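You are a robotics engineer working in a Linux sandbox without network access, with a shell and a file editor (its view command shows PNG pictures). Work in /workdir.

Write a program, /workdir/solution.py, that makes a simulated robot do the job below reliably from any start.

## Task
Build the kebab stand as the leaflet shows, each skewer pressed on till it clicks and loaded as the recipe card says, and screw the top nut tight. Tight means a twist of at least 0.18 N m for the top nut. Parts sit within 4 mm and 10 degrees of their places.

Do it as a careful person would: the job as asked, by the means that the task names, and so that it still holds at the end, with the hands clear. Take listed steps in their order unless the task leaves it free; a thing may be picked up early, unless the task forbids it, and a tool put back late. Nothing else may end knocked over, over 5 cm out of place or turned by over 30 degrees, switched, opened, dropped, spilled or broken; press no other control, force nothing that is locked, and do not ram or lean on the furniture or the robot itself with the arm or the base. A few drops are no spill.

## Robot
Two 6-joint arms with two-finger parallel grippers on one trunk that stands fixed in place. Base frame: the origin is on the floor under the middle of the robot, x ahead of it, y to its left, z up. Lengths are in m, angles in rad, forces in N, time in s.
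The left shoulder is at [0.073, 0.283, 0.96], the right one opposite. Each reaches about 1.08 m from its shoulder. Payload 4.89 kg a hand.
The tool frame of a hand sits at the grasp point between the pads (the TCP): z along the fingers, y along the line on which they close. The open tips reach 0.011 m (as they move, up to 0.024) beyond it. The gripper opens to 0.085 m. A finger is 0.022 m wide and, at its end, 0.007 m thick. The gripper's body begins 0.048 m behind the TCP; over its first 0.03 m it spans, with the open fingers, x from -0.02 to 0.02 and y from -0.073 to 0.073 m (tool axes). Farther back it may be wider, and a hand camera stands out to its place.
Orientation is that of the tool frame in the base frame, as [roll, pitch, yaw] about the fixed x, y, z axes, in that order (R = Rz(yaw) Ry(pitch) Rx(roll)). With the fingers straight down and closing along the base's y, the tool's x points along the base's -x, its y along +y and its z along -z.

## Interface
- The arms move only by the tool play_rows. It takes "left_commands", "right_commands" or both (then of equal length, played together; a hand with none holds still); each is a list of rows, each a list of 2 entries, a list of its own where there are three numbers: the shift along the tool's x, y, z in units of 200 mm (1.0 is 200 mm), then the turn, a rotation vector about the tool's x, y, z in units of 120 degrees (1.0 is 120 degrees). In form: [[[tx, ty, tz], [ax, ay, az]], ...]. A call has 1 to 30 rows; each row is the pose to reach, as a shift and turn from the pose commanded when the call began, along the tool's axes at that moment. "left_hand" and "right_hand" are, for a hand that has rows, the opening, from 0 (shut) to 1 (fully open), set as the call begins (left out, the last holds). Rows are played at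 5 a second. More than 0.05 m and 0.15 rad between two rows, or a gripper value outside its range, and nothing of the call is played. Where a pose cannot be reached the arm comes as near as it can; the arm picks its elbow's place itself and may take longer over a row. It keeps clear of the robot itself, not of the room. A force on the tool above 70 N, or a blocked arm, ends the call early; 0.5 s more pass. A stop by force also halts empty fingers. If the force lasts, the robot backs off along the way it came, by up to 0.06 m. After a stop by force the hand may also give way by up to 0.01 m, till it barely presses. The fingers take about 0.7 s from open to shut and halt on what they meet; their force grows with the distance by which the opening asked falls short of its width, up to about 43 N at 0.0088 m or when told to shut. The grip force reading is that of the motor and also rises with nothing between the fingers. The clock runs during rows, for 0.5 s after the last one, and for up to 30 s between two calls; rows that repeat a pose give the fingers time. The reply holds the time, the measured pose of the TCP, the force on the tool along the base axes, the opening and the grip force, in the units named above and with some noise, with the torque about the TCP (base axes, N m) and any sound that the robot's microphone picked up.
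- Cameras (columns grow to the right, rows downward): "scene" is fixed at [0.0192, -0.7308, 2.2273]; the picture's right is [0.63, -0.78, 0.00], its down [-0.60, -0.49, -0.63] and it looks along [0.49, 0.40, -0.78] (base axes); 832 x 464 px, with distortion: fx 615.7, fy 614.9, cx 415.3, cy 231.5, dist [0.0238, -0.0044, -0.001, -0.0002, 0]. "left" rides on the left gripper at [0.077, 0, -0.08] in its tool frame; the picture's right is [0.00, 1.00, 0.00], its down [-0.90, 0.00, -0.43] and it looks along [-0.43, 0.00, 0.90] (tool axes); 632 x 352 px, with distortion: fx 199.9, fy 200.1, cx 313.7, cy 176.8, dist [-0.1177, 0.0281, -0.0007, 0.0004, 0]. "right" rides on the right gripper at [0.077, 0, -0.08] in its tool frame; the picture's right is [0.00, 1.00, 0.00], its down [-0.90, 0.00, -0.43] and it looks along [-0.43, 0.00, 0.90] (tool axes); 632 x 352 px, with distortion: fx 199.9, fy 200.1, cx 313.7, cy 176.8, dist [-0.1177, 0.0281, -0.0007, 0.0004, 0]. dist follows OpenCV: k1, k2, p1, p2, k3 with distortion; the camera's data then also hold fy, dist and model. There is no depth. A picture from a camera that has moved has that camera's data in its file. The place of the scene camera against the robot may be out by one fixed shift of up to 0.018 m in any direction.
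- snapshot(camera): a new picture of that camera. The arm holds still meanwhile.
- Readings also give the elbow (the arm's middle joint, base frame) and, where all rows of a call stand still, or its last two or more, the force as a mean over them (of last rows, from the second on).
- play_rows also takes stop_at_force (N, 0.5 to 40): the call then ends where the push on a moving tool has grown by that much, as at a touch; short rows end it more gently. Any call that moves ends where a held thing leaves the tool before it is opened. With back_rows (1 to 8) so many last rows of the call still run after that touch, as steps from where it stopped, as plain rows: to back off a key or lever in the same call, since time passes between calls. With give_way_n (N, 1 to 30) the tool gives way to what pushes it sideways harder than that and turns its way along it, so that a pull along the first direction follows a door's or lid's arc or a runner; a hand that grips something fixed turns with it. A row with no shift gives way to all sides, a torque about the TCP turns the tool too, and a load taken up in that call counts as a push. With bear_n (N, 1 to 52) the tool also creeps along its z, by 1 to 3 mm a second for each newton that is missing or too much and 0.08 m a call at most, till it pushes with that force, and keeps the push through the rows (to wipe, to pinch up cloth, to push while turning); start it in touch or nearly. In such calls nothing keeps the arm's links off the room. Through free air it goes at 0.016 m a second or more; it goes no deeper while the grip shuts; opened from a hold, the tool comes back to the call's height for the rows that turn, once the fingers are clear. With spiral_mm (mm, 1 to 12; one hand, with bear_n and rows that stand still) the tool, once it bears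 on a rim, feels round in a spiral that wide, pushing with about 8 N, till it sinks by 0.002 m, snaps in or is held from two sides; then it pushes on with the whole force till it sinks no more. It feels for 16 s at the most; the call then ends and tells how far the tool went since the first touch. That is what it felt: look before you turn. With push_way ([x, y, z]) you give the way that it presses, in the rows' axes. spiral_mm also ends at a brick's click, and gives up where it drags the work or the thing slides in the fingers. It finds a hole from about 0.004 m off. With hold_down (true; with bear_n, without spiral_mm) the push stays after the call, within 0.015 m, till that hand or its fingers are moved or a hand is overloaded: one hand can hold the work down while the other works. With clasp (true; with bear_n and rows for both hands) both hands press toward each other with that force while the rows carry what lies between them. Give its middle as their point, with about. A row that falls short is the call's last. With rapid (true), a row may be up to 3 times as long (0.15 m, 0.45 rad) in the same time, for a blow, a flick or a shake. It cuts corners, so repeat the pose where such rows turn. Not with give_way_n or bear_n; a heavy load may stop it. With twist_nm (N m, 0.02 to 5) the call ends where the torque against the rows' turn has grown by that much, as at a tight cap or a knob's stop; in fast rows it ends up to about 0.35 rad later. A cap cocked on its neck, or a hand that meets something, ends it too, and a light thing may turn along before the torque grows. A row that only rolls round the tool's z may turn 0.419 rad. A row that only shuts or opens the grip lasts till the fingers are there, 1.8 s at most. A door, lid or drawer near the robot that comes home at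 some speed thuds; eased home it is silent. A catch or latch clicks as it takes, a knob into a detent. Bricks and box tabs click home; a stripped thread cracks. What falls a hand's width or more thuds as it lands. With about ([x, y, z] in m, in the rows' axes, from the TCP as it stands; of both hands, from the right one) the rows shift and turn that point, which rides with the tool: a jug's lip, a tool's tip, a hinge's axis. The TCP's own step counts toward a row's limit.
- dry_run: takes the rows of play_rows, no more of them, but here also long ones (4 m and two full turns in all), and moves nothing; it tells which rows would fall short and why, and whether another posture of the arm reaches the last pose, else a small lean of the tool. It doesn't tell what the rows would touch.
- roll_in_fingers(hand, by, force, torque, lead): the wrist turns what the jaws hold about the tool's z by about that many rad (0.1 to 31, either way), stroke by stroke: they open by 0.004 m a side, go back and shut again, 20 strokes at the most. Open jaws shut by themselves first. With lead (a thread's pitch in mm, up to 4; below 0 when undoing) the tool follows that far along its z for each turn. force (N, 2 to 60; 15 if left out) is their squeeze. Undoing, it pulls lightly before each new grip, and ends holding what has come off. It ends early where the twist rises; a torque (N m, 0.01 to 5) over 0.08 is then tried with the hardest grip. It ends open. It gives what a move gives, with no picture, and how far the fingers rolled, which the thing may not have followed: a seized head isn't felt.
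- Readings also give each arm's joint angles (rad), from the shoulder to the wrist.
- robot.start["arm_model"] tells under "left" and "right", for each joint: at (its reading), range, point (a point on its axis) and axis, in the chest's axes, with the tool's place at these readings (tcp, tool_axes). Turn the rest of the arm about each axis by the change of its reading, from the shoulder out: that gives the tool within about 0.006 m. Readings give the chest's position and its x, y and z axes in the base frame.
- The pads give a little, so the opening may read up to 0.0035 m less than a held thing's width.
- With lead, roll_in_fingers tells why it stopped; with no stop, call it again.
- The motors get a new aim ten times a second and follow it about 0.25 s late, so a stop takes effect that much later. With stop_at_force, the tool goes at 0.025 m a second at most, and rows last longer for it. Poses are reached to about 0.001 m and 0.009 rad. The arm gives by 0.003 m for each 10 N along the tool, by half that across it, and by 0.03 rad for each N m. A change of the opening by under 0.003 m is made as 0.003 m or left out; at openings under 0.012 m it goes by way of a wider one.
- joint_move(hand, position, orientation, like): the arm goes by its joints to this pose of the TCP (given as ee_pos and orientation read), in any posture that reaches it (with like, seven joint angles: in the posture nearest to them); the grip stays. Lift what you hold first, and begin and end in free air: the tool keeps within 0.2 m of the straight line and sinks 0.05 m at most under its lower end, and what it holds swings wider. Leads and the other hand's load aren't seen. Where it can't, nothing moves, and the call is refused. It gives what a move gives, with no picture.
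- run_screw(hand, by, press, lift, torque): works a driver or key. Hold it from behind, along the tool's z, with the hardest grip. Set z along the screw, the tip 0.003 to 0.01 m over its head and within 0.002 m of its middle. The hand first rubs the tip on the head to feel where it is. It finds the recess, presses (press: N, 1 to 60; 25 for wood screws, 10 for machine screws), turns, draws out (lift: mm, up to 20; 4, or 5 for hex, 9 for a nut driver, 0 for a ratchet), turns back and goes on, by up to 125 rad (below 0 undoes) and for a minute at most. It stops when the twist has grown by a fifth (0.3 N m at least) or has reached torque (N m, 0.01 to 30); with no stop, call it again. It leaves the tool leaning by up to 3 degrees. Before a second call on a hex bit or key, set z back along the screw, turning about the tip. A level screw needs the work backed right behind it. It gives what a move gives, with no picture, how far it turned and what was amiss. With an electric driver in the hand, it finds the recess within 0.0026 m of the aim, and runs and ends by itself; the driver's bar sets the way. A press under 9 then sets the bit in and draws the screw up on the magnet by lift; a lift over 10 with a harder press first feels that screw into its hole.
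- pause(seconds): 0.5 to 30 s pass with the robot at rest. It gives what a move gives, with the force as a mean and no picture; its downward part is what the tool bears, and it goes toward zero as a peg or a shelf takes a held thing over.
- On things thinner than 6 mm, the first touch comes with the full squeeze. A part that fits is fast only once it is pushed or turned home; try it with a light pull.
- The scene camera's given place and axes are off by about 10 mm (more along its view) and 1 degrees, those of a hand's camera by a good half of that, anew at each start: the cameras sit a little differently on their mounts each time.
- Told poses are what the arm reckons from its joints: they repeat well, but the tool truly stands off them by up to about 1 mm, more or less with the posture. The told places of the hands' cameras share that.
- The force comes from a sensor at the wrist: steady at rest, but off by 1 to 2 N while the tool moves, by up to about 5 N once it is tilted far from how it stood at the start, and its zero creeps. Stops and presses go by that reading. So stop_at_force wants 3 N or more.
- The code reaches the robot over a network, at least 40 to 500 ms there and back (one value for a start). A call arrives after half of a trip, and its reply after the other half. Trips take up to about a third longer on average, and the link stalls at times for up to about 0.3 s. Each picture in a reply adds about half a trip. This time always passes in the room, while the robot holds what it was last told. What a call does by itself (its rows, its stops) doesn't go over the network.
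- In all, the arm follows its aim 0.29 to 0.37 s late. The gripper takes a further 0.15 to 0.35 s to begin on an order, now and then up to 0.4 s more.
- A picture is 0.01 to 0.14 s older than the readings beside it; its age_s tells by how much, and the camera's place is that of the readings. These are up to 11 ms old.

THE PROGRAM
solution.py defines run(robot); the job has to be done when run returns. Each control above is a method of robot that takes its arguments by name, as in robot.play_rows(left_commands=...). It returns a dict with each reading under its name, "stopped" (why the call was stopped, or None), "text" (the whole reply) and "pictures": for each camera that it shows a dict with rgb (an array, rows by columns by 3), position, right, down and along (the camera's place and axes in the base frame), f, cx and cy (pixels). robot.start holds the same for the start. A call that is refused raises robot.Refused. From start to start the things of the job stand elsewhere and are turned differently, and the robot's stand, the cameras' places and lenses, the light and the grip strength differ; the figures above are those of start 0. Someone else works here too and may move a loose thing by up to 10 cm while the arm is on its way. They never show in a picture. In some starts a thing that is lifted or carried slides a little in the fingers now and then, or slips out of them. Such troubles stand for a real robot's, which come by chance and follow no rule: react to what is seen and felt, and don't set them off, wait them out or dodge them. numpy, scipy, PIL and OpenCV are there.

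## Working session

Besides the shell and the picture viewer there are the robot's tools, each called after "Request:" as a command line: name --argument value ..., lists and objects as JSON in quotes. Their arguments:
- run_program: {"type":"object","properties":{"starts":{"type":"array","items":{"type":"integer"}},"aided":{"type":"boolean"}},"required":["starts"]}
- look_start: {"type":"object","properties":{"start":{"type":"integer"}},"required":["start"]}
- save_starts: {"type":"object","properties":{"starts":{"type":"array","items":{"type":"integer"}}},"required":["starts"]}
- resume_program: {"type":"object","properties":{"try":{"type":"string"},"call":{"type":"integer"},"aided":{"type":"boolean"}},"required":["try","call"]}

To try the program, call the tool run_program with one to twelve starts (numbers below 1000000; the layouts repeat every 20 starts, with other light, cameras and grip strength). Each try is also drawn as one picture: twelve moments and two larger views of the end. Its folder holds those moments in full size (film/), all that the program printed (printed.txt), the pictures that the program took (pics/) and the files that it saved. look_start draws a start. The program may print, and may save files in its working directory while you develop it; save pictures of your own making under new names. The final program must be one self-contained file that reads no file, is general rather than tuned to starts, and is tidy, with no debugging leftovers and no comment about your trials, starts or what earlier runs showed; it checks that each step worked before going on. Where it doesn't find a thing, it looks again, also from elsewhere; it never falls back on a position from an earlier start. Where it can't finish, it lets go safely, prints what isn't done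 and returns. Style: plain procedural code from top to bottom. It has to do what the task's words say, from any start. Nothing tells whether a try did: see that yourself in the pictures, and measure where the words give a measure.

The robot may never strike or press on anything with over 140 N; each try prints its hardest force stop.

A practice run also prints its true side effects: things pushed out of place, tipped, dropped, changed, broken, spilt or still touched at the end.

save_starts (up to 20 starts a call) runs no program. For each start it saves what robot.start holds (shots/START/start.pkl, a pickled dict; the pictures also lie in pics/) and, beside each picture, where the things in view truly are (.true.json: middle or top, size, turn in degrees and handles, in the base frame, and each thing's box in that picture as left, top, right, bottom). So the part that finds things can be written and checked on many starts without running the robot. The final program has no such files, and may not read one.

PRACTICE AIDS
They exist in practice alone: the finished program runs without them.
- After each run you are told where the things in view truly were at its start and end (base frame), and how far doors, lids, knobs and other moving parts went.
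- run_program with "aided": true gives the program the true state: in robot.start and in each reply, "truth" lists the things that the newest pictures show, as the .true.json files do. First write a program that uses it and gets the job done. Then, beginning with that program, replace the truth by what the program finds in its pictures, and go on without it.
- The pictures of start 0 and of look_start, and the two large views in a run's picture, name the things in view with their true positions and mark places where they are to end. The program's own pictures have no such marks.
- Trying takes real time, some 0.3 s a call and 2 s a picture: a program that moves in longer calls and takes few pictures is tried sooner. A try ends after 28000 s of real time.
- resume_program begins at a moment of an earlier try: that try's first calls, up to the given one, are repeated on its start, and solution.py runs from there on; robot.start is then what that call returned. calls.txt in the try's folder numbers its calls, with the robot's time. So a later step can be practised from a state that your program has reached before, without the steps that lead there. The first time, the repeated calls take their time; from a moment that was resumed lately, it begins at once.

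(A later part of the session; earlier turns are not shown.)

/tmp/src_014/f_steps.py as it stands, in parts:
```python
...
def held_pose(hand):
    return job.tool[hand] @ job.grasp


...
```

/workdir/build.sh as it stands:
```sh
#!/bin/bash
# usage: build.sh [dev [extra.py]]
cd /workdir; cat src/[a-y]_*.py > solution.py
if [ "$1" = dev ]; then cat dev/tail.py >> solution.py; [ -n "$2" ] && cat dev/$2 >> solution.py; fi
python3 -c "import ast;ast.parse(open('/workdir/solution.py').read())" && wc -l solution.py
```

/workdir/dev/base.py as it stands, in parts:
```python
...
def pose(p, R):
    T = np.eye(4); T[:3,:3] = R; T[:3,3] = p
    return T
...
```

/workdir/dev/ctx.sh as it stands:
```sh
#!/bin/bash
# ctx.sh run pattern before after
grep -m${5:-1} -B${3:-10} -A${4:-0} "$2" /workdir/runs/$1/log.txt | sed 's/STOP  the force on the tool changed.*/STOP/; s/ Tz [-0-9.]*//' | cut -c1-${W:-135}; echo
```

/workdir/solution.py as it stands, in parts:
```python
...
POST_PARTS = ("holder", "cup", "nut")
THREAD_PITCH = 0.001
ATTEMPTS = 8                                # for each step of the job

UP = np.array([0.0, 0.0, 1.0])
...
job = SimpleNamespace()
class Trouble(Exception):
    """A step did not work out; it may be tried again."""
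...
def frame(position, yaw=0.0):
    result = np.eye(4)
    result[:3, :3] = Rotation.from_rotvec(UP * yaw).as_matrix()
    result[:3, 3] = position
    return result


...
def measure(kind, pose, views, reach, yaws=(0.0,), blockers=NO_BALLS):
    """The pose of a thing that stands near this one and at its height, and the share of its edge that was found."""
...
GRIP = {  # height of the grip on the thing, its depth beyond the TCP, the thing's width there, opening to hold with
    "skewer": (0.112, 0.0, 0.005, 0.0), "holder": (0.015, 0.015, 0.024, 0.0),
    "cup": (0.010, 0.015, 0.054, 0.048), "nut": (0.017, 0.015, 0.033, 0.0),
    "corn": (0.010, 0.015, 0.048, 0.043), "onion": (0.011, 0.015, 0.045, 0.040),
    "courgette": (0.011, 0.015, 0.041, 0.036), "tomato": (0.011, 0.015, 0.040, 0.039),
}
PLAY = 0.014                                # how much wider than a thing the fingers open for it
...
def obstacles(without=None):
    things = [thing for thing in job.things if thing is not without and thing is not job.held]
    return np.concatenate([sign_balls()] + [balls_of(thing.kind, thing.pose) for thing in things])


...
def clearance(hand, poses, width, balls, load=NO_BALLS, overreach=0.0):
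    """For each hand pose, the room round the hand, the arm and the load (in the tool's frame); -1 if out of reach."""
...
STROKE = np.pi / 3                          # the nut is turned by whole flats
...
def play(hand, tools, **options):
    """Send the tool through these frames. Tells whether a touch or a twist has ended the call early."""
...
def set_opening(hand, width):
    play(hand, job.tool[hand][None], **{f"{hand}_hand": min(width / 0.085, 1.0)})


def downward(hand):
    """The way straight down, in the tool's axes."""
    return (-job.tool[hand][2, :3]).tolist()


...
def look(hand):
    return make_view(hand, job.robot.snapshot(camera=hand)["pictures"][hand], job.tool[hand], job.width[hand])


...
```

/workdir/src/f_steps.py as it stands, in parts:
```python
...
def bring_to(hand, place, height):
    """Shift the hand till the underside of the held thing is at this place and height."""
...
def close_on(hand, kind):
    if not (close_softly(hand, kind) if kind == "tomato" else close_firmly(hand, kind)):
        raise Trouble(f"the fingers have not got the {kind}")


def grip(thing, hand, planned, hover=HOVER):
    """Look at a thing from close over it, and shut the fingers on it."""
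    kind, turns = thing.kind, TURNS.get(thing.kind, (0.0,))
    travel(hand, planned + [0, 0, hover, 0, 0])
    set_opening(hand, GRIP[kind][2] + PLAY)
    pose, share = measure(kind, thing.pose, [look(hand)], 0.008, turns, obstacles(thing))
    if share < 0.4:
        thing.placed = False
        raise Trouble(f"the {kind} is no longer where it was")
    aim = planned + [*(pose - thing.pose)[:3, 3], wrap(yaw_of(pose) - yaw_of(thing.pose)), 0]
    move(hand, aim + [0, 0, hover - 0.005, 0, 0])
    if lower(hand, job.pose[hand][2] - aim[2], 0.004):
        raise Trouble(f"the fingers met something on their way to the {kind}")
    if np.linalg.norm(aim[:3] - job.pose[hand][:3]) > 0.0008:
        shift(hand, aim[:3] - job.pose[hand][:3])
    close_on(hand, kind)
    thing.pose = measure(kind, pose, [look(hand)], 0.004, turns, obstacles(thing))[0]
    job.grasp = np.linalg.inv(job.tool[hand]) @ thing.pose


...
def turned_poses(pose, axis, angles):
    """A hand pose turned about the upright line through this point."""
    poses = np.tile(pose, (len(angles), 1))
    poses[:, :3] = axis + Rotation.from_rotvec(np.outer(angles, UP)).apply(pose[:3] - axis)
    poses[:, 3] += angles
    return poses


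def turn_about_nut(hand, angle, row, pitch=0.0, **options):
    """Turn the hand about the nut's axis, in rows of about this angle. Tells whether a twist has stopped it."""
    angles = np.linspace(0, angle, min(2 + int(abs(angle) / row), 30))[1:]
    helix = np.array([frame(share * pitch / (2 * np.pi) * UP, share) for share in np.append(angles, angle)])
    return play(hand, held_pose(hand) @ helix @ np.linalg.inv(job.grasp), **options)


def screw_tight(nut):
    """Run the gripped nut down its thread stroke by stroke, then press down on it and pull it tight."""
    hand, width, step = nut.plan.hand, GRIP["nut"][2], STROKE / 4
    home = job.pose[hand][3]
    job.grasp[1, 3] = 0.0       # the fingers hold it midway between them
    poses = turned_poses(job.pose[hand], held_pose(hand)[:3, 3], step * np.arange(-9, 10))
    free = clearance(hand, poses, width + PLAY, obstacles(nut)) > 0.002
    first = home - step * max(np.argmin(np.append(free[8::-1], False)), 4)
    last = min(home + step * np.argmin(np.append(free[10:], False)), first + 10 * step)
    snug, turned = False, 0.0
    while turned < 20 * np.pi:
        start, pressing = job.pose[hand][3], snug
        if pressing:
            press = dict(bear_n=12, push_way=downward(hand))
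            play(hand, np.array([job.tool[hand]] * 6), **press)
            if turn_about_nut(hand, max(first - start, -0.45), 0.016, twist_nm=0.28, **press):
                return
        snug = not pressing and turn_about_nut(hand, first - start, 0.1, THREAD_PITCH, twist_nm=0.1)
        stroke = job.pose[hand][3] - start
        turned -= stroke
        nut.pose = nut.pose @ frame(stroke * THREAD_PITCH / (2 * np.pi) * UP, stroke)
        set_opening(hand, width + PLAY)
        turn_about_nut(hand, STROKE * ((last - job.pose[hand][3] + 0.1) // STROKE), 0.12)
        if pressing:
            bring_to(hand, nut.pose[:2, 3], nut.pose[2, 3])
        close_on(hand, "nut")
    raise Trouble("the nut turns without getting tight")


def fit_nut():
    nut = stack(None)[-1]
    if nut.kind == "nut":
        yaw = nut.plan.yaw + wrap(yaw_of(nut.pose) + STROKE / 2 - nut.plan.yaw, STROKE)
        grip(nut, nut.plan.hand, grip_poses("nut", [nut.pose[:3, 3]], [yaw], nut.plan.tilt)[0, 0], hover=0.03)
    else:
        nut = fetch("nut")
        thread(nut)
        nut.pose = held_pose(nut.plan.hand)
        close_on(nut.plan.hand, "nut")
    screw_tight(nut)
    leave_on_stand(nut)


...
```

```bash
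cd /workdir; cp -r src dev/src_055; python3 - <<'E'
p='src/f_steps.py'; s=open(p).read()
old='''    thing.pose = measure(kind, pose, [look(hand)], 0.004, turns, obstacles(thing))[0]
    job.grasp = np.linalg.inv(job.tool[hand]) @ thing.pose
'''
new='''    if kind == "nut":           # too dark to be measured between the fingers, which hold it midway anyway
        across = job.tool[hand][:3, 1]
        thing.pose = frame(across * (across @ (job.tool[hand] - pose)[:3, 3])) @ pose
    else:
        thing.pose = measure(kind, pose, [look(hand)], 0.004, turns, obstacles(thing))[0]
    job.grasp = np.linalg.inv(job.tool[hand]) @ thing.pose
'''
assert old in s; s=s.replace(old,new)
a=s.index('def screw_tight'); b=s.index('def fit_nut')
s=s[:a]+'''def press_and_turn(hand, angle, **options):
    """Turn the nut slowly while pressing on it, so that the stand stays put. Tells whether a twist has stopped it."""
    press = dict(bear_n=12, push_way=downward(hand))
    play(hand, np.array([job.tool[hand]] * 6), **press)
    return turn_about_nut(hand, angle, 0.016, **press, **options)


def screw_tight(nut):
    """Run the gripped nut down its thread stroke by stroke, pull it tight, and check the twist at rest."""
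    hand, width, step = nut.plan.hand, GRIP["nut"][2], STROKE / 4
    home = job.pose[hand][3]
    poses = turned_poses(job.pose[hand], held_pose(hand)[:3, 3], step * np.arange(-9, 10))
    free = clearance(hand, poses, width + PLAY, obstacles(nut)) > 0.002
    first = home - step * max(np.argmin(np.append(free[8::-1], False)), 4)
    last = min(home + step * np.argmin(np.append(free[10:], False)), first + 10 * step)
    snug = False
    for _ in range(70):
        start, pressing = job.pose[hand][3], snug
        if pressing:
            snug = press_and_turn(hand, np.clip(first - start, -0.45, -0.1), twist_nm=TIGHT + 0.1)
        else:
            snug = turn_about_nut(hand, first - start, 0.1, THREAD_PITCH, twist_nm=0.1)
        if pressing and snug:
            press_and_turn(hand, -0.14)         # a stop comes a little early, and the hand springs back from it
            if job.reply[f"{hand}_ft_torque"][2] > TIGHT + 0.04:
                return
        stroke = job.pose[hand][3] - start
        nut.pose = nut.pose @ frame(stroke * THREAD_PITCH / (2 * np.pi) * UP, stroke)
        set_opening(hand, width + PLAY)
        turn_about_nut(hand, STROKE * ((last - job.pose[hand][3] + 0.1) // STROKE), 0.12)
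        if pressing:
            bring_to(hand, nut.pose[:2, 3], nut.pose[2, 3])
        close_on(hand, "nut")
    raise Trouble("the nut turns without getting tight")


'''+s[b:]
open(p,'w').write(s)
import glob
for p in glob.glob('src/a_*.py'):
    s=open(p).read()
    s=s.replace('THREAD_PITCH = 0.001\n','THREAD_PITCH = 0.001\nTIGHT = 0.18                                # N m: the least twist that the nut has to get\n'); open(p,'w').write(s)
E
./build.sh; diff dev/solution_055.py solution.py | head -90; sed -n '1786,1790p' solution.py >/dev/null; awk 'length>120' solution.py
```

```text
1858 solution.py
42a43
> TIGHT = 0.18                                # N m: the least twist that the nut has to get
1466c1467,1471
<     thing.pose = measure(kind, pose, [look(hand)], 0.004, turns, obstacles(thing))[0]
---
>     if kind == "nut":           # too dark to be measured between the fingers, which hold it midway anyway
>         across = job.tool[hand][:3, 1]
>         thing.pose = frame(across * (across @ (job.tool[hand] - pose)[:3, 3])) @ pose
>     else:
>         thing.pose = measure(kind, pose, [look(hand)], 0.004, turns, obstacles(thing))[0]
1732a1738,1744
> def press_and_turn(hand, angle, **options):
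>     """Turn the nut slowly while pressing on it, so that the stand stays put. Tells whether a twist has stopped it."""
>     press = dict(bear_n=12, push_way=downward(hand))
>     play(hand, np.array([job.tool[hand]] * 6), **press)
>     return turn_about_nut(hand, angle, 0.016, **press, **options)
> 
> 
1734c1746
<     """Run the gripped nut down its thread stroke by stroke, then press down on it and pull it tight."""
---
>     """Run the gripped nut down its thread stroke by stroke, pull it tight, and check the twist at rest."""
1737d1748
<     job.grasp[1, 3] = 0.0       # the fingers hold it midway between them
1742,1743c1753,1754
<     snug, turned = False, 0.0
<     while turned < 20 * np.pi:
---
>     snug = False
>     for _ in range(70):
1746,1748c1757,1762
<             press = dict(bear_n=12, push_way=downward(hand))
<             play(hand, np.array([job.tool[hand]] * 6), **press)
<             if turn_about_nut(hand, max(first - start, -0.45), 0.016, twist_nm=0.28, **press):
---
>             snug = press_and_turn(hand, np.clip(first - start, -0.45, -0.1), twist_nm=TIGHT + 0.1)
>         else:
>             snug = turn_about_nut(hand, first - start, 0.1, THREAD_PITCH, twist_nm=0.1)
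>         if pressing and snug:
>             press_and_turn(hand, -0.14)         # a stop comes a little early, and the hand springs back from it
>             if job.reply[f"{hand}_ft_torque"][2] > TIGHT + 0.04:
1750d1763
<         snug = not pressing and turn_about_nut(hand, first - start, 0.1, THREAD_PITCH, twist_nm=0.1)
1752d1764
<         turned -= stroke
```

```bash
cd /workdir; df -h . | tail -1; ./build.sh dev
```

```text
/dev/vda        252G   15G   67G  19% /
1967 solution.py
```

Request:
run_program --starts '[2005,2000,2001,2002,2006,2014,2017,2018,2019,2025,2035,2036]' --aided true

```text
start 2005: the program ran to its end; ended at 1530 s after 693 calls; force stops 0; side effects: none; picture: runs/061_start2005/film.png
truly, at the start (base frame, m): kebab stand middle [0.84, -0.05, 0.826], turned -90.0 degrees; corn wheel middle [0.851, 0.111, 0.757], turned -7.0 degrees; onion round middle [0.982, -0.03, 0.748], turned -92.0 degrees; courgette round middle [1.03, 0.152, 0.749], turned 87.0 degrees; tomato chunk middle [0.935, 0.153, 0.759], turned 71.0 degrees; courgette round middle [0.694, 0.354, 0.757], turned 56.0 degrees; tomato chunk middle [0.795, 0.391, 0.759], turned 76.0 degrees; corn wheel middle [0.685, 0.263, 0.76], turned 87.0 degrees; onion round middle [0.681, 0.06, 0.748], turned 88.0 degrees; onion round middle [0.874, 0.36, 0.756], turned -43.0 degrees; courgette round middle [0.871, 0.225, 0.757], turned 123.0 degrees; tomato chunk middle [0.703, 0.139, 0.759], turned -36.0 degrees; corn wheel middle [0.991, 0.473, 0.753], turned 92.0 degrees; three-armed holder middle [0.851, -0.274, 0.749], turned 104.0 degrees; butter cup middle [0.809, -0.444, 0.751], turned -95.0 degrees; upright skewer middle [0.715, -0.233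, 0.811], turned -91.0 degrees
truly, at the end (base frame, m): kebab stand middle [0.767, -0.105, 0.826], turned -92.0 degrees; corn wheel middle [0.741, -0.119, 0.822], turned -10.0 degrees; onion round middle [0.74, -0.12, 0.844], turned -96.0 degrees; courgette round middle [0.744, -0.029, 0.821], turned 52.0 degrees; tomato chunk middle [0.743, -0.029, 0.841], turned 67.0 degrees; courgette round middle [0.74, -0.12, 0.778], turned 60.0 degrees; tomato chunk middle [0.742, -0.12, 0.798], turned 75.0 degrees; corn wheel middle [0.82, -0.078, 0.839], turned 80.0 degrees; onion round middle [0.819, -0.077, 0.777], turned 87.0 degrees; onion round middle [0.743, -0.03, 0.803], turned -48.0 degrees; courgette round middle [0.819, -0.078, 0.795], turned 118.0 degrees; tomato chunk middle [0.82, -0.078, 0.815], turned -36.0 degrees; corn wheel middle [0.743, -0.029, 0.781], turned 36.0 degrees; three-armed holder middle [0.762, -0.087, 0.869], turned 148.0 degrees; butter cup middle [0.768, -0.076, 0.889], turned -96.0 degrees; upright skewer middle [0.741, -0.119, 0.816], turned -94.0 degrees
#692 END real 2150 MISSING cou0.777 tom0.798

start 2000: the program ran to its end; ended at 1596 s after 740 calls; force stops 0; side effects: none; picture: runs/061_start2000/film.png
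truly, at the start (base frame, m): kebab stand middle [0.847, -0.027, 0.826], turned -91.0 degrees; corn wheel middle [0.694, 0.452, 0.753], turned 173.0 degrees; onion round middle [0.675, 0.08, 0.748], turned -133.0 degrees; courgette round middle [0.726, 0.338, 0.755], turned 138.0 degrees; tomato chunk middle [0.993, 0.124, 0.759], turned -79.0 degrees; courgette round middle [1.038, -0.06, 0.749], turned -23.0 degrees; tomato chunk middle [0.8, 0.451, 0.751], turned 34.0 degrees; corn wheel middle [0.724, 0.234, 0.76], turned 81.0 degrees; onion round middle [0.903, 0.183, 0.756], turned 77.0 degrees; onion round middle [0.847, 0.339, 0.756], turned 48.0 degrees; courgette round middle [0.985, 0.366, 0.757], turned 34.0 degrees; tomato chunk middle [1.013, 0.242, 0.759], turned 85.0 degrees; corn wheel middle [0.803, 0.181, 0.761], turned 148.0 degrees; three-armed holder middle [0.914, -0.289, 0.749], turned 106.0 degrees; butter cup middle [0.942, -0.453, 0.751], turned 15.0 degrees; upright skewer middle [0.723, -0.229, 0.811], turned -90.0 degrees
truly, at the end (base frame, m): kebab stand middle [0.846, -0.027, 0.826], turned -90.0 degrees; corn wheel middle [0.82, 0.048, 0.781], turned 178.0 degrees; onion round middle [0.82, -0.044, 0.844], turned -133.0 degrees; courgette round middle [0.821, 0.049, 0.821], turned 57.0 degrees; tomato chunk middle [0.821, 0.048, 0.841], turned -99.0 degrees; courgette round middle [0.821, -0.042, 0.778], turned 41.0 degrees; tomato chunk middle [0.819, -0.043, 0.798], turned 36.0 degrees; corn wheel middle [0.897, 0.002, 0.839], turned 81.0 degrees; onion round middle [0.821, 0.048, 0.803], turned 77.0 degrees; onion round middle [0.897, 0.003, 0.777], turned 45.0 degrees; courgette round middle [0.898, 0.002, 0.795],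 turned 33.0 degrees; tomato chunk middle [0.898, 0.001, 0.815], turned 87.0 degrees; corn wheel middle [0.82, -0.043, 0.822], turned 149.0 degrees; three-armed holder middle [0.84, -0.009, 0.869], turned 150.0 degrees; butter cup middle [0.847, 0.002, 0.889], turned 15.0 degrees; upright skewer middle [0.82, -0.043, 0.816], turned -90.0 degrees
#739 END real 2296 ALL IN PLACE

start 2001: the program ran to its end; ended at 1383 s after 650 calls; force stops 0; side effects: none; picture: runs/061_start2001/film.png
truly, at the start (base frame, m): kebab stand middle [0.755, -0.115, 0.826], turned -172.0 degrees; corn wheel middle [0.747, 0.297, 0.761], turned -99.0 degrees; onion round middle [0.623, 0.232, 0.753], turned -8.0 degrees; courgette round middle [0.889, 0.092, 0.757], turned -70.0 degrees; tomato chunk middle [0.936, 0.002, 0.751], turned 157.0 degrees; courgette round middle [0.843, 0.028, 0.749], turned 2.0 degrees; tomato chunk middle [0.824, 0.168, 0.759], turned -46.0 degrees; corn wheel middle [0.702, 0.046, 0.753], turned 116.0 degrees; onion round middle [0.699, 0.182, 0.756], turned -74.0 degrees; onion round middle [0.812, 0.442, 0.748], turned 171.0 degrees; courgette round middle [0.89, 0.402, 0.749], turned 162.0 degrees; tomato chunk middle [0.817, 0.25, 0.759], turned -14.0 degrees; corn wheel middle [0.693, 0.423, 0.753], turned 75.0 degrees; three-armed holder middle [0.871, -0.362, 0.749], turned -10.0 degrees; butter cup middle [0.721, -0.58, 0.751], turned -60.0 degrees; upright skewer middle [0.707, -0.293, 0.811], turned -107.0 degrees
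truly, at the end (base frame, m): kebab stand middle [0.755, -0.114, 0.826], turned -172.0 degrees; corn wheel middle [0.79, -0.162, 0.839], turned -101.0 degrees; onion round middle [0.735, -0.09, 0.844], turned -12.0 degrees; courgette round middle [0.825, -0.079, 0.821], turned -66.0 degrees; tomato chunk middle [0.826, -0.078, 0.841], turned 126.0 degrees; courgette round middle [0.791, -0.161, 0.795], turned 0.0 degrees; tomato chunk middle [0.79, -0.161, 0.815], turned -44.0 degrees; corn wheel middle [0.826, -0.078, 0.781], turned 87.0 degrees; onion round middle [0.79, -0.161, 0.777], turned -74.0 degrees; onion round middle [0.825, -0.079, 0.803], turned 167.0 degrees; courgette round middle [0.735, -0.09, 0.778], turned 165.0 degrees; tomato chunk middle [0.735, -0.092, 0.798], turned -12.0 degrees; corn wheel middle [0.736, -0.09, 0.822], turned 77.0 degrees; three-armed holder middle [0.794, -0.103, 0.869], turned -52.0 degrees; butter cup middle [0.783, -0.11, 0.889], turned -61.0 degrees; upright skewer middle [0.736, -0.091, 0.816], turned -106.0 degrees
#649 END real 2077 ALL IN PLACE

start 2002: the program ran to its end; ended at 1386 s after 663 calls; force stops 0; side effects: none; picture: runs/061_start2002/film.png
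truly, at the start (base frame, m): kebab stand middle [0.84, -0.1, 0.826], turned -90.0 degrees; corn wheel middle [0.693, 0.105, 0.759], turned -54.0 degrees; onion round middle [0.875, 0.066, 0.756], turned 4.0 degrees; courgette round middle [0.696, 0.203, 0.754], turned 94.0 degrees; tomato chunk middle [0.995, -0.168, 0.751], turned -85.0 degrees; courgette round middle [1.009, 0.269, 0.757], turned -76.0 degrees; tomato chunk middle [0.99, -0.107, 0.751], turned 170.0 degrees; corn wheel middle [0.703, -0.008, 0.753], turned 171.0 degrees; onion round middle [0.779, 0.145, 0.756], turned -167.0 degrees; onion round middle [0.996, 0.174, 0.756], turned 142.0 degrees; courgette round middle [0.86, 0.408, 0.749], turned 163.0 degrees; tomato chunk middle [0.897, 0.283, 0.759], turned -13.0 degrees; corn wheel middle [0.728, 0.327, 0.761], turned 60.0 degrees; three-armed holder middle [0.914, -0.38, 0.749], turned 66.0 degrees; butter cup middle [0.824, -0.583, 0.751], turned 87.0 degrees; upright skewer middle [0.698, -0.289, 0.811], turned -80.0 degrees
truly, at the end (base frame, m): kebab stand middle [0.84, -0.099, 0.826], turned -90.0 degrees; corn wheel middle [0.892, -0.07, 0.839], turned -3.0 degrees; onion round middle [0.814, -0.025, 0.803], turned 2.0 degrees; courgette round middle [0.892, -0.07, 0.795], turned 101.0 degrees; tomato chunk middle [0.891, -0.07, 0.815], turned -102.0 degrees; courgette round middle [0.814, -0.023, 0.821], turned -97.0 degrees; tomato chunk middle [0.813, -0.025, 0.841], turned 32.0 degrees; corn wheel middle [0.814, -0.115, 0.822], turned 172.0 degrees; onion round middle [0.892, -0.07, 0.777], turned -167.0 degrees; onion round middle [0.813, -0.115, 0.844], turned 141.0 degrees; courgette round middle [0.813, -0.115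, 0.778], turned 168.0 degrees; tomato chunk middle [0.813, -0.114, 0.798], turned -26.0 degrees; corn wheel middle [0.814, -0.025, 0.781], turned 64.0 degrees; three-armed holder middle [0.833, -0.059, 0.869], turned 30.0 degrees; butter cup middle [0.839, -0.07, 0.889], turned 88.0 degrees; upright skewer middle [0.814, -0.115, 0.816], turned -80.0 degrees
#662 END real 1986 ALL IN PLACE

start 2006: the program ran to its end; ended at 2153 s after 855 calls; force stops 0; side effects: none; picture: runs/061_start2006/film.png
truly, at the start (base frame, m): kebab stand middle [0.74, -0.1, 0.826], turned -90.0 degrees; corn wheel middle [0.725, 0.102, 0.761], turned 170.0 degrees; onion round middle [0.902, -0.156, 0.748], turned 106.0 degrees; courgette round middle [0.792, 0.085, 0.757], turned 107.0 degrees; tomato chunk middle [0.594, -0.024, 0.751], turned -88.0 degrees; courgette round middle [0.92, -0.015, 0.749], turned -60.0 degrees; tomato chunk middle [0.879, 0.355, 0.751], turned -52.0 degrees; corn wheel middle [0.627, 0.093, 0.758], turned 38.0 degrees; onion round middle [0.893, 0.242, 0.756], turned 91.0 degrees; onion round middle [0.742, 0.22, 0.756], turned -3.0 degrees; courgette round middle [0.914, 0.156, 0.757], turned -39.0 degrees; tomato chunk middle [0.73, 0.43, 0.751], turned 142.0 degrees; corn wheel middle [0.557, 0.367, 0.753], turned 87.0 degrees; three-armed holder middle [0.695, -0.502, 0.749], turned 93.0 degrees; butter cup middle [0.858, -0.31, 0.751], turned -71.0 degrees; upright skewer middle [0.652, -0.271, 0.811], turned -100.0 degrees
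truly, at the end (base frame, m): kebab stand middle [0.783, -0.143, 0.826], turned -89.0 degrees; corn wheel middle [0.757, -0.158, 0.822], turned 171.0 degrees; onion round middle [0.835, -0.112, 0.777], turned 116.0 degrees; courgette round middle [0.757, -0.158, 0.778], turned 130.0 degrees; tomato chunk middle [0.756, -0.158, 0.798], turned -90.0 degrees; courgette round middle [0.836, -0.112, 0.795], turned -158.0 degrees; tomato chunk middle [0.757, -0.069, 0.841], turned -52.0 degrees; corn wheel middle [0.835, -0.113, 0.839], turned 34.0 degrees; onion round middle [0.755, -0.068, 0.803], turned 89.0 degrees; onion round middle [0.758, -0.159, 0.844], turned -4.0 degrees; courgette round middle [0.757, -0.068, 0.821], turned -39.0 degrees; tomato chunk middle [0.834, -0.113, 0.815], turned 141.0 degrees; corn wheel middle [0.756, -0.068, 0.781], turned 90.0 degrees; three-armed holder middle [0.776, -0.125, 0.869], turned 150.0 degrees; butter cup middle [0.782, -0.114, 0.889], turned -72.0 degrees; upright skewer middle [0.757, -0.159, 0.816], turned -97.0 degrees
#854 END real 2897 ALL IN PLACE

start 2014: the program ran to its end; ended at 1459 s after 686 calls; force stops 0; side effects: none; picture: runs/061_start2014/film.png
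truly, at the start (base frame, m): kebab stand middle [0.74, 0.0, 0.826], turned -90.0 degrees; corn wheel middle [0.768, 0.538, 0.753], turned -94.0 degrees; onion round middle [0.603, 0.224, 0.756], turned -103.0 degrees; courgette round middle [0.684, 0.19, 0.757], turned -135.0 degrees; tomato chunk middle [0.652, 0.306, 0.759], turned -138.0 degrees; courgette round middle [0.91, 0.226, 0.754], turned -146.0 degrees; tomato chunk middle [0.602, 0.095, 0.751], turned -50.0 degrees; corn wheel middle [0.604, -0.042, 0.753], turned -94.0 degrees; onion round middle [0.896, 0.083, 0.748], turned 116.0 degrees; onion round middle [0.82, 0.43, 0.756], turned 94.0 degrees; courgette round middle [0.822, 0.354, 0.757], turned -154.0 degrees; tomato chunk middle [0.917, 0.453, 0.751], turned -81.0 degrees; corn wheel middle [0.585, 0.424, 0.76], turned -21.0 degrees; three-armed holder middle [0.755, -0.202, 0.749], turned -178.0 degrees; butter cup middle [0.867, -0.205, 0.751], turned -91.0 degrees; upright skewer middle [0.613, -0.194, 0.811], turned -89.0 degrees
truly, at the end (base frame, m): kebab stand middle [0.739, 0.0, 0.826], turned -90.0 degrees; corn wheel middle [0.714, 0.075, 0.781], turned -90.0 degrees; onion round middle [0.714, 0.075, 0.803], turned -103.0 degrees; courgette round middle [0.791, 0.03, 0.795], turned -134.0 degrees; tomato chunk middle [0.792, 0.028, 0.815], turned -138.0 degrees; courgette round middle [0.714, 0.075, 0.821], turned -146.0 degrees; tomato chunk middle [0.714, 0.075, 0.841], turned -49.0 degrees; corn wheel middle [0.714, -0.016, 0.822], turned -98.0 degrees; onion round middle [0.713, -0.017, 0.844], turned 117.0 degrees; onion round middle [0.792, 0.03, 0.777], turned 93.0 degrees; courgette round middle [0.714, -0.016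, 0.778], turned -146.0 degrees; tomato chunk middle [0.714, -0.017, 0.798], turned -54.0 degrees; corn wheel middle [0.792, 0.03, 0.839], turned -20.0 degrees; three-armed holder middle [0.733, 0.018, 0.869], turned 150.0 degrees; butter cup middle [0.739, 0.029, 0.889], turned -92.0 degrees; upright skewer middle [0.713, -0.016, 0.816], turned -90.0 degrees
#685 END real 2019 ALL IN PLACE

start 2017: the program ran to its end; ended at 2099 s after 829 calls; force stops 0; side effects: none; picture: runs/061_start2017/film.png
truly, at the start (base frame, m): kebab stand middle [0.86, -0.05, 0.826], turned -87.0 degrees; corn wheel middle [0.713, 0.044, 0.753], turned 94.0 degrees; onion round middle [0.792, 0.118, 0.753], turned -90.0 degrees; courgette round middle [0.851, 0.424, 0.749], turned 29.0 degrees; tomato chunk middle [1.002, 0.191, 0.756], turned 86.0 degrees; courgette round middle [0.997, 0.056, 0.749], turned 168.0 degrees; tomato chunk middle [0.955, 0.328, 0.759], turned -92.0 degrees; corn wheel middle [0.722, 0.307, 0.761], turned 21.0 degrees; onion round middle [0.8, 0.342, 0.756], turned 89.0 degrees; onion round middle [0.892, 0.259, 0.756], turned -31.0 degrees; courgette round middle [0.685, 0.173, 0.756], turned 85.0 degrees; tomato chunk middle [0.978, 0.42, 0.751], turned 60.0 degrees; corn wheel middle [0.758, 0.454, 0.753], turned 118.0 degrees; three-armed holder middle [0.906, -0.274, 0.749], turned -88.0 degrees; butter cup middle [0.908, -0.476, 0.751], turned 68.0 degrees; upright skewer middle [0.743, -0.228, 0.811], turned -96.0 degrees
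truly, at the end (base frame, m): kebab stand middle [0.859, -0.05, 0.826], turned -87.0 degrees; corn wheel middle [0.834, -0.067, 0.822], turned 95.0 degrees; onion round middle [0.834, -0.067, 0.844], turned -88.0 degrees; courgette round middle [0.834, -0.066, 0.778], turned 37.0 degrees; tomato chunk middle [0.829, 0.024, 0.841], turned 88.0 degrees; courgette round middle [0.829, 0.023, 0.821], turned 152.0 degrees; tomato chunk middle [0.909, -0.018, 0.815], turned -90.0 degrees; corn wheel middle [0.909, -0.018, 0.839], turned 24.0 degrees; onion round middle [0.91, -0.017, 0.777], turned 94.0 degrees; onion round middle [0.829, 0.024, 0.803], turned -29.0 degrees; courgette round middle [0.911, -0.018, 0.795], turned 85.0 degrees; tomato chunk middle [0.833, -0.066, 0.798], turned 51.0 degrees; corn wheel middle [0.829, 0.024, 0.781], turned 117.0 degrees; three-armed holder middle [0.871, -0.02, 0.869], turned -87.0 degrees; butter cup middle [0.857, -0.02, 0.889], turned 70.0 degrees; upright skewer middle [0.834, -0.066, 0.816], turned -97.0 degrees
#828 END real 2805 ALL IN PLACE

start 2018: the program ran to its end; ended at 1986 s after 904 calls; force stops 0; side effects: none; picture: runs/061_start2018/film.png
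truly, at the start (base frame, m): kebab stand middle [0.84, -0.15, 0.826], turned -90.0 degrees; corn wheel middle [0.988, -0.045, 0.753], turned -152.0 degrees; onion round middle [0.696, -0.075, 0.748], turned 165.0 degrees; courgette round middle [1.013, -0.177, 0.749], turned 110.0 degrees; tomato chunk middle [0.908, 0.071, 0.759], turned 137.0 degrees; courgette round middle [1.019, 0.296, 0.749], turned 9.0 degrees; tomato chunk middle [1.018, 0.045, 0.751], turned -6.0 degrees; corn wheel middle [0.728, 0.162, 0.761], turned -43.0 degrees; onion round middle [0.711, 0.36, 0.748], turned 102.0 degrees; onion round middle [0.794, 0.333, 0.748], turned -126.0 degrees; courgette round middle [0.887, 0.345, 0.749], turned -16.0 degrees; tomato chunk middle [0.839, 0.086, 0.759], turned 138.0 degrees; corn wheel middle [0.685, 0.25, 0.76], turned 20.0 degrees; three-armed holder middle [0.951, -0.382, 0.749], turned -114.0 degrees; butter cup middle [0.832, -0.437, 0.751], turned -28.0 degrees; upright skewer middle [0.701, -0.345, 0.811], turned -94.0 degrees
truly, at the end (base frame, m): kebab stand middle [0.841, -0.15, 0.826], turned -89.0 degrees; corn wheel middle [0.891, -0.119, 0.839], turned -148.0 degrees; onion round middle [0.892, -0.12, 0.777], turned 169.0 degrees; courgette round middle [0.815, -0.166, 0.778], turned 110.0 degrees; tomato chunk middle [0.892, -0.12, 0.815], turned 140.0 degrees; courgette round middle [0.814, -0.075, 0.821], turned -39.0 degrees; tomato chunk middle [0.813, -0.075, 0.841], turned -36.0 degrees; corn wheel middle [0.814, -0.076, 0.781], turned -46.0 degrees; onion round middle [0.814, -0.076, 0.803], turned 112.0 degrees; onion round middle [0.815, -0.167, 0.844], turned -145.0 degrees; courgette round middle [0.891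, -0.119, 0.795], turned -13.0 degrees; tomato chunk middle [0.814, -0.166, 0.798], turned 149.0 degrees; corn wheel middle [0.816, -0.166, 0.822], turned 14.0 degrees; three-armed holder middle [0.853, -0.12, 0.869], turned -89.0 degrees; butter cup middle [0.84, -0.12, 0.889], turned -21.0 degrees; upright skewer middle [0.892, -0.119, 0.816], turned -104.0 degrees
#903 END real 2629 ALL IN PLACE

start 2019: the program ran to its end; ended at 1240 s after 602 calls; force stops 0; side effects: none; picture: runs/061_start2019/film.png
truly, at the start (base frame, m): kebab stand middle [0.809, -0.016, 0.826], turned -88.0 degrees; corn wheel middle [0.721, 0.18, 0.761], turned -64.0 degrees; onion round middle [0.668, -0.005, 0.748], turned 167.0 degrees; courgette round middle [0.637, 0.368, 0.757], turned -44.0 degrees; tomato chunk middle [0.966, 0.189, 0.751], turned 22.0 degrees; courgette round middle [0.855, 0.264, 0.757], turned -137.0 degrees; tomato chunk middle [0.96, 0.027, 0.751], turned 86.0 degrees; corn wheel middle [0.661, 0.276, 0.761], turned -73.0 degrees; onion round middle [0.738, 0.371, 0.756], turned -1.0 degrees; onion round middle [0.816, 0.337, 0.756], turned 27.0 degrees; courgette round middle [0.943, 0.443, 0.749], turned 88.0 degrees; tomato chunk middle [0.934, 0.274, 0.759], turned 86.0 degrees; corn wheel middle [0.769, 0.493, 0.753], turned -41.0 degrees; three-armed holder middle [0.831, -0.251, 0.749], turned -156.0 degrees; butter cup middle [0.857, -0.434, 0.751], turned 101.0 degrees; upright skewer middle [0.678, -0.209, 0.811], turned -72.0 degrees
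truly, at the end (base frame, m): kebab stand middle [0.808, -0.016, 0.826], turned -89.0 degrees; corn wheel middle [0.86, 0.015, 0.839], turned -63.0 degrees; onion round middle [0.782, -0.033, 0.844], turned 167.0 degrees; courgette round middle [0.78, 0.058, 0.821], turned -101.0 degrees; tomato chunk middle [0.859, 0.014, 0.815], turned 22.0 degrees; courgette round middle [0.859, 0.015, 0.795], turned -136.0 degrees; tomato chunk middle [0.78, 0.059, 0.841], turned 54.0 degrees; corn wheel middle [0.783, -0.031, 0.822], turned -76.0 degrees; onion round middle [0.859, 0.015, 0.777], turned 0.0 degrees; onion round middle [0.78, 0.059, 0.803], turned 26.0 degrees; courgette round middle [0.783, -0.033, 0.778], turned 86.0 degrees; tomato chunk middle [0.783, -0.032, 0.798], turned 82.0 degrees; corn wheel middle [0.78, 0.058, 0.781], turned -47.0 degrees; three-armed holder middle [0.82, 0.013, 0.869], turned -89.0 degrees; butter cup middle [0.807, 0.013, 0.889], turned 102.0 degrees; upright skewer middle [0.782, -0.032, 0.816], turned -72.0 degrees
#601 END real 1928 ALL IN PLACE

start 2025: the program ran to its end; ended at 1539 s after 728 calls; force stops 0; side effects: none; picture: runs/061_start2025/film.png
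truly, at the start (base frame, m): kebab stand middle [0.84, -0.05, 0.826], turned -90.0 degrees; corn wheel middle [0.851, 0.111, 0.757], turned -7.0 degrees; onion round middle [0.982, -0.03, 0.748], turned -92.0 degrees; courgette round middle [1.03, 0.152, 0.749], turned 87.0 degrees; tomato chunk middle [0.935, 0.153, 0.759], turned 71.0 degrees; courgette round middle [0.694, 0.354, 0.757], turned 56.0 degrees; tomato chunk middle [0.795, 0.391, 0.759], turned 76.0 degrees; corn wheel middle [0.685, 0.263, 0.76], turned 87.0 degrees; onion round middle [0.681, 0.06, 0.748], turned 88.0 degrees; onion round middle [0.874, 0.36, 0.756], turned -43.0 degrees; courgette round middle [0.871, 0.225, 0.757], turned 123.0 degrees; tomato chunk middle [0.703, 0.139, 0.759], turned -36.0 degrees; corn wheel middle [0.991, 0.472, 0.753], turned 92.0 degrees; three-armed holder middle [0.851, -0.275, 0.749], turned 104.0 degrees; butter cup middle [0.809, -0.444, 0.751], turned -95.0 degrees; upright skewer middle [0.715, -0.234, 0.811], turned -91.0 degrees
truly, at the end (base frame, m): kebab stand middle [0.839, -0.049, 0.826], turned -90.0 degrees; corn wheel middle [0.814, -0.065, 0.822], turned -7.0 degrees; onion round middle [0.814, -0.066, 0.844], turned -71.0 degrees; courgette round middle [0.814, 0.025, 0.821], turned 53.0 degrees; tomato chunk middle [0.815, 0.026, 0.841], turned 70.0 degrees; courgette round middle [0.812, -0.065, 0.778], turned 55.0 degrees; tomato chunk middle [0.815, -0.065, 0.798], turned 76.0 degrees; corn wheel middle [0.891, -0.021, 0.839], turned 90.0 degrees; onion round middle [0.891, -0.021, 0.777], turned 88.0 degrees; onion round middle [0.813, 0.026, 0.803], turned -47.0 degrees; courgette round middle [0.891, -0.019, 0.795],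 turned 122.0 degrees; tomato chunk middle [0.892, -0.021, 0.815], turned -37.0 degrees; corn wheel middle [0.813, 0.026, 0.781], turned 42.0 degrees; three-armed holder middle [0.833, -0.031, 0.869], turned 150.0 degrees; butter cup middle [0.84, -0.021, 0.889], turned -95.0 degrees; upright skewer middle [0.813, -0.065, 0.816], turned -93.0 degrees
#727 END real 2157 ALL IN PLACE

start 2035: the program ran to its end; ended at 1422 s after 747 calls; force stops 0; side effects: none; picture: runs/061_start2035/film.png
truly, at the start (base frame, m): kebab stand middle [0.891, -0.166, 0.826], turned 171.0 degrees; corn wheel middle [0.705, 0.331, 0.753], turned 130.0 degrees; onion round middle [0.81, -0.009, 0.748], turned -54.0 degrees; courgette round middle [0.949, 0.06, 0.757], turned -48.0 degrees; tomato chunk middle [0.878, 0.349, 0.751], turned 91.0 degrees; courgette round middle [0.89, -0.013, 0.749], turned 97.0 degrees; tomato chunk middle [0.685, 0.251, 0.757], turned 15.0 degrees; corn wheel middle [0.705, -0.078, 0.753], turned -41.0 degrees; onion round middle [0.715, 0.016, 0.753], turned -50.0 degrees; onion round middle [0.793, 0.34, 0.748], turned 76.0 degrees; courgette round middle [1.041, 0.265, 0.749], turned -96.0 degrees; tomato chunk middle [1.055, 0.342, 0.751], turned 151.0 degrees; corn wheel middle [0.868, 0.279, 0.761], turned 85.0 degrees; three-armed holder middle [0.864, -0.397, 0.749], turned 116.0 degrees; butter cup middle [0.836, -0.52, 0.751], turned 46.0 degrees; upright skewer middle [0.714, -0.308, 0.811], turned -95.0 degrees
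truly, at the end (base frame, m): kebab stand middle [0.89, -0.165, 0.826], turned 170.0 degrees; corn wheel middle [0.878, -0.136, 0.822], turned 131.0 degrees; onion round middle [0.91, -0.221, 0.777], turned -53.0 degrees; courgette round middle [0.91, -0.222, 0.795], turned 13.0 degrees; tomato chunk middle [0.88, -0.136, 0.798], turned 88.0 degrees; courgette round middle [0.879, -0.137, 0.778], turned 99.0 degrees; tomato chunk middle [0.909, -0.222, 0.815], turned 10.0 degrees; corn wheel middle [0.968, -0.153, 0.781], turned -48.0 degrees; onion round middle [0.878, -0.137, 0.844], turned -56.0 degrees; courgette round middle [0.968, -0.153, 0.821], turned -102.0 degrees; tomato chunk middle [0.967, -0.153, 0.841], turned 129.0 degrees; corn wheel middle [0.909, -0.221, 0.839], turned 85.0 degrees; three-armed holder middle [0.909, -0.161, 0.869], turned 50.0 degrees; butter cup middle [0.918, -0.171, 0.889], turned 45.0 degrees; upright skewer middle [0.879, -0.137, 0.816], turned -97.0 degrees; upright skewer middle [0.91, -0.221, 0.816], turned -96.0 degrees
#746 END real 2071 ALL IN PLACE

start 2036: the program ran to its end; ended at 1357 s after 675 calls; force stops 0; side effects: none; picture: runs/061_start2036/film.png
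truly, at the start (base frame, m): kebab stand middle [0.84, 0.0, 0.826], turned -90.0 degrees; corn wheel middle [0.705, 0.185, 0.761], turned -168.0 degrees; onion round middle [0.952, 0.221, 0.756], turned -178.0 degrees; courgette round middle [0.973, -0.079, 0.749], turned -82.0 degrees; tomato chunk middle [0.986, 0.15, 0.751], turned 57.0 degrees; courgette round middle [0.853, 0.489, 0.749], turned 85.0 degrees; tomato chunk middle [0.856, 0.279, 0.759], turned -17.0 degrees; corn wheel middle [0.757, 0.379, 0.761], turned -54.0 degrees; onion round middle [1.04, 0.482, 0.748], turned 85.0 degrees; onion round middle [0.853, 0.365, 0.756], turned 26.0 degrees; courgette round middle [0.728, 0.51, 0.749], turned -64.0 degrees; tomato chunk middle [0.963, 0.373, 0.759], turned 25.0 degrees; corn wheel middle [0.699, 0.043, 0.753], turned -82.0 degrees; three-armed holder middle [0.897, -0.205, 0.749], turned 112.0 degrees; butter cup middle [0.841, -0.43, 0.751], turned 36.0 degrees; upright skewer middle [0.699, -0.168, 0.811], turned -80.0 degrees
truly, at the end (base frame, m): kebab stand middle [0.841, 0.001, 0.826], turned -91.0 degrees; corn wheel middle [0.816, -0.014, 0.822], turned -167.0 degrees; onion round middle [0.817, 0.076, 0.803], turned 178.0 degrees; courgette round middle [0.816, 0.077, 0.821], turned -111.0 degrees; tomato chunk middle [0.816, 0.076, 0.841], turned 35.0 degrees; courgette round middle [0.892, 0.029, 0.795], turned 81.0 degrees; tomato chunk middle [0.893, 0.028, 0.815], turned -15.0 degrees; corn wheel middle [0.817, 0.076, 0.781], turned -52.0 degrees; onion round middle [0.815, -0.015, 0.844], turned 86.0 degrees; onion round middle [0.893, 0.029, 0.777], turned 30.0 degrees; courgette round middle [0.814, -0.014, 0.778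], turned -65.0 degrees; tomato chunk middle [0.815, -0.015, 0.798], turned 24.0 degrees; corn wheel middle [0.893, 0.029, 0.839], turned -82.0 degrees; three-armed holder middle [0.835, 0.018, 0.869], turned 149.0 degrees; butter cup middle [0.842, 0.029, 0.889], turned 35.0 degrees; upright skewer middle [0.816, 0.076, 0.816], turned -80.0 degrees
#674 END real 2148 ALL IN PLACE
```

```bash
cd /workdir; ./build.sh; for d in runs/061_*; do echo -n "${d:14} feelers "; awk '/FIT_NUT/{f=1} f&&/held nut in bring/{g=1;n=0} g&&/stop=/{n++} /SCREW_TIGHT/{if(g)printf "%d ",n; g=0}' $d/log.txt; awk '/SCREW_TIGHT/{f=1} f' $d/log.txt | grep "bear=12" | awk '{for(i=1;i<=NF;i++) if($i=="Tz") {printf "%s%s ",$(i+1),(/STOP/?"S":""); g=$(i+4)}} END{print "grip",g}'; grep "^Trouble\|crack" $d/log.txt; done
```

```text
1858 solution.py
2000 feelers 1 -0.03 -0.14S -0.07 0.29 grip 31.3
Trouble: the fingers have not got the courgette. #203
2001 feelers 1 -0.06 -0.24S -0.12 0.36 grip 35.8
2002 feelers 1 0.0 -0.23S -0.08 0.34 grip 34.7
2005 feelers 1 0.02 -0.27S -0.1 0.32 grip 44.3
Trouble: the skewer has slid down in the fingers. #59
2006 feelers 1 0.03 -0.07S -0.03 0.37 grip 35.5
Trouble: the skewer slipped out of the right hand. #60
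Trouble: the skewer slipped out of the right hand. #156
Trouble: the skewer has slid down in the fingers. #307
2014 feelers 1 0.01 -0.24S -0.08 0.38 grip 31.2
Trouble: the corn is no longer where it was. #358
2017 feelers 1 -0.04 -0.19S -0.09 0.32 grip 35.3
Trouble: the skewer has slid down in the fingers. #90
Trouble: the left hand has no clear way to where it has to go. #429
Trouble: the holder slipped out of the right hand. #622
2018 feelers 3 -0.03 -0.21S -0.1 0.31 grip 38.4
Trouble: the onion slipped out of the left hand. #207
Trouble: the corn slipped out of the left hand. #543
Trouble: the nut slipped out of the right hand. #696
2019 feelers 1 0.0 -0.24S -0.12 0.34 grip 43.5
2025 feelers 5 0.0 -0.26S -0.11 0.3 grip 40.0
Trouble: the holder slipped out of the right hand. #506
2035 feelers 1 0.0 -0.11S 0.0 0.3 grip 35.3
2036 feelers 1 0.0 -0.26S -0.06 0.36 grip 39.2
```

```bash
cd /workdir; dev/ctx.sh 061_start2000 "^Trouble" 12 12; echo ======; dev/ctx.sh 061_start2017 "no clear way" 10 14
```

```text
  #188 held onion in bring_over_rod: err [ 0.5  0.6 -0.2] tilt 1
  #188 measure stand q1.00 moved [ 0.1 -0.5  0. ] 0.1 err [-0.5  0.1  0. ] yaw 0.3 tilt 0
  #190 t434 l stop=4 [0.896  0.002  0.8954] F [0.2, -1.0, 0.9] w 0.0428 6.4  
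  #191 t437 l stop=4 [0.8964 0.0025 0.8471] F [0.2, -1.0, 0.5] w 0.0428 5.4  
  #192 t438 l hand=0.694 [0.8964 0.0025 0.8471] F [0.3, -0.6, 0.7] w 0.0596 0.1  
#194 real 490 FIT_FOOD ('courgette', 2, 1)
#194 real 493 TAKE courgette [0.7   0.001 0.74 ] left tilt 0 yaw 50 -> 50 stand rel 0.821 cost 1.5
  #198 t453 l hand=0.647 [0.6998 0.0007 0.8212] F [-0.3, -0.4, 0.9] w 0.0556 0.1  
  #199 measure courgette q0.84 moved [-0.1  0.8  0. ] 0.0 err [-0.3  0.4  0.5] tilt 0
  #201 t458 l stop=4 [0.6997 0.0009 0.7664] F [-0.2, -0.7, 0.0] w 0.0556 0.1  
  #202 t460 l hand=0.424 [0.6997 0.0009 0.7664] F [-0.5, -0.6, 0.3] w 0.0363 0.1  
  #203 t462 l  [0.6997 0.0009 0.7664] F [-0.4, -0.6, 0.3] w 0.0363 0.0  
Trouble: the fingers have not got the courgette. #203
#203 real 512 BACK_OFF 
  #204 t463 l hand=0.592 [0.6997 0.0009 0.7664] F [-0.4, -0.8, 0.2] w 0.0504 0.1  
#205 real 516 SURVEY 
  #206 t468 l hand=1.0 [0.7002 0.0015 0.9602] F [-0.1, 0.0, 0.4] w 0.0853 0.2  
  #221 t503 r hand=1.0 [ 0.4995 -0.4995  1.0504] F [-0.5, -0.5, -0.4] w 0.0853 0.0  
#245 real 595 TAKE_STOCK 
   mount {'right': array([-0.0039, -0.0005, -0.0213, -0.0048,  0.0014, -0.012 ]), 'left': array([ 0.0049,  0.0048,  0.0051,  0.0086,  0
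    sta[0.847 0.004] hol[ 0.928 -0.284] cup[ 0.944 -0.452] nut[ 0.814 -0.204] oni[0.903 0.184] cou[0.984 0.366] cou[0.728 0.338]/ tom[1
#245 real 604 RECOVER 
#245 real 606 FIT_FOOD ('courgette', 2, 1)
#245 real 608 TAKE courgette [0.727 0.067 0.74 ] right tilt 0 yaw 0 -> 50 stand rel 0.821 cost 1.5
  #249 t586 r hand=0.647 [0.7271 0.0666 0.8206] F [-0.1, -0.2, 0.7] w 0.0552 0.0  

======
  #419 t1021 l hand=0.459 [0.995  0.189  0.7677] F [-0.2, 0.5, 3.0] w 0.0397 1.0  
  #420 t1022 l  [0.995  0.189  0.7676] F [0.1, 0.3, 3.0] w 0.0397 1.2  
  #421 t1024 l  [0.995  0.189  0.7676] F [-0.2, 0.3, 2.9] w 0.0397 0.6  
  #422 t1025 l  [0.995  0.189  0.7676] F [-0.3, 0.6, 3.1] w 0.0397 0.9  
  #423 t1026 l  [0.995  0.189  0.7676] F [-0.5, 0.5, 3.1] w 0.0397 0.6  
  #424 t1028 l  [0.995  0.189  0.7676] F [-0.5, 0.5, 2.9] w 0.0397 0.6  
  #425 t1029 l  [0.995  0.189  0.7676] F [-0.5, 0.4, 2.7] w 0.0397 0.5  
  #426 t1031 l  [0.995  0.189  0.7676] F [-0.2, 0.6, 2.8] w 0.0397 0.7  
  #427 measure tomato q0.60 moved [ 0.4 -0.9  0. ] 0.0 err [ 1.8 -0.7 -5. ] tilt 19
  #429 held tomato in carries: err [ 2.4 -0.9 -4.9] tilt 19
Trouble: the left hand has no clear way to where it has to go. #429
#429 real 1199 BACK_OFF 
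  #431 held tomato in carries: err [ 1.9 -0.8 -4.2] tilt 19
  #432 t1070 l stop=4 [0.9953 0.189  0.7823] F [-0.9, 1.3, 2.3] w 0.0391 0.4  
  #433 held tomato in carries: err [ 2.  -0.6 -4.4] tilt 19
  #434 t1074 l stop=3 [0.9957 0.1892 0.764 ] F [0.3, 1.5, 2.2] w 0.0391 0.3 STOP
  #435 held tomato in carries: err [ 2.4 -1.4 -8.7] tilt 17
  #436 t1077 l hand=0.635 [0.9953 0.1879 0.7652] F [0.9, 0.8, 3.8] w 0.0539 0.1  
#437 real 1248 SURVEY 
  #438 t1081 l hand=1.0 [0.9951 0.1886 0.8202] F [-1.6, 1.3, 1.6] w 0.0853 0.0  
  #452 t1119 r hand=1.0 [ 0.5008 -0.4997  1.0518] F [0.5, -0.7, 0.4] w 0.0853 0.1  
#476 real 1336 TAKE_STOCK 
   mount {'right': array([-0.0063, -0.0068,  0.0054, -0.0026,  0.0025,  0.0019]), 'left': array([ 0.0024,  0.0037,  0.0055, -0.008 ,  0
    sta[ 0.858 -0.021] hol[ 0.893 -0.276] cup[ 0.909 -0.477] nut[ 0.81  -0.224] tom[1.001 0.191]/ oni[0.791 0.121]/ cor[0.72  0.307] ra
#476 real 1344 RECOVER 
```

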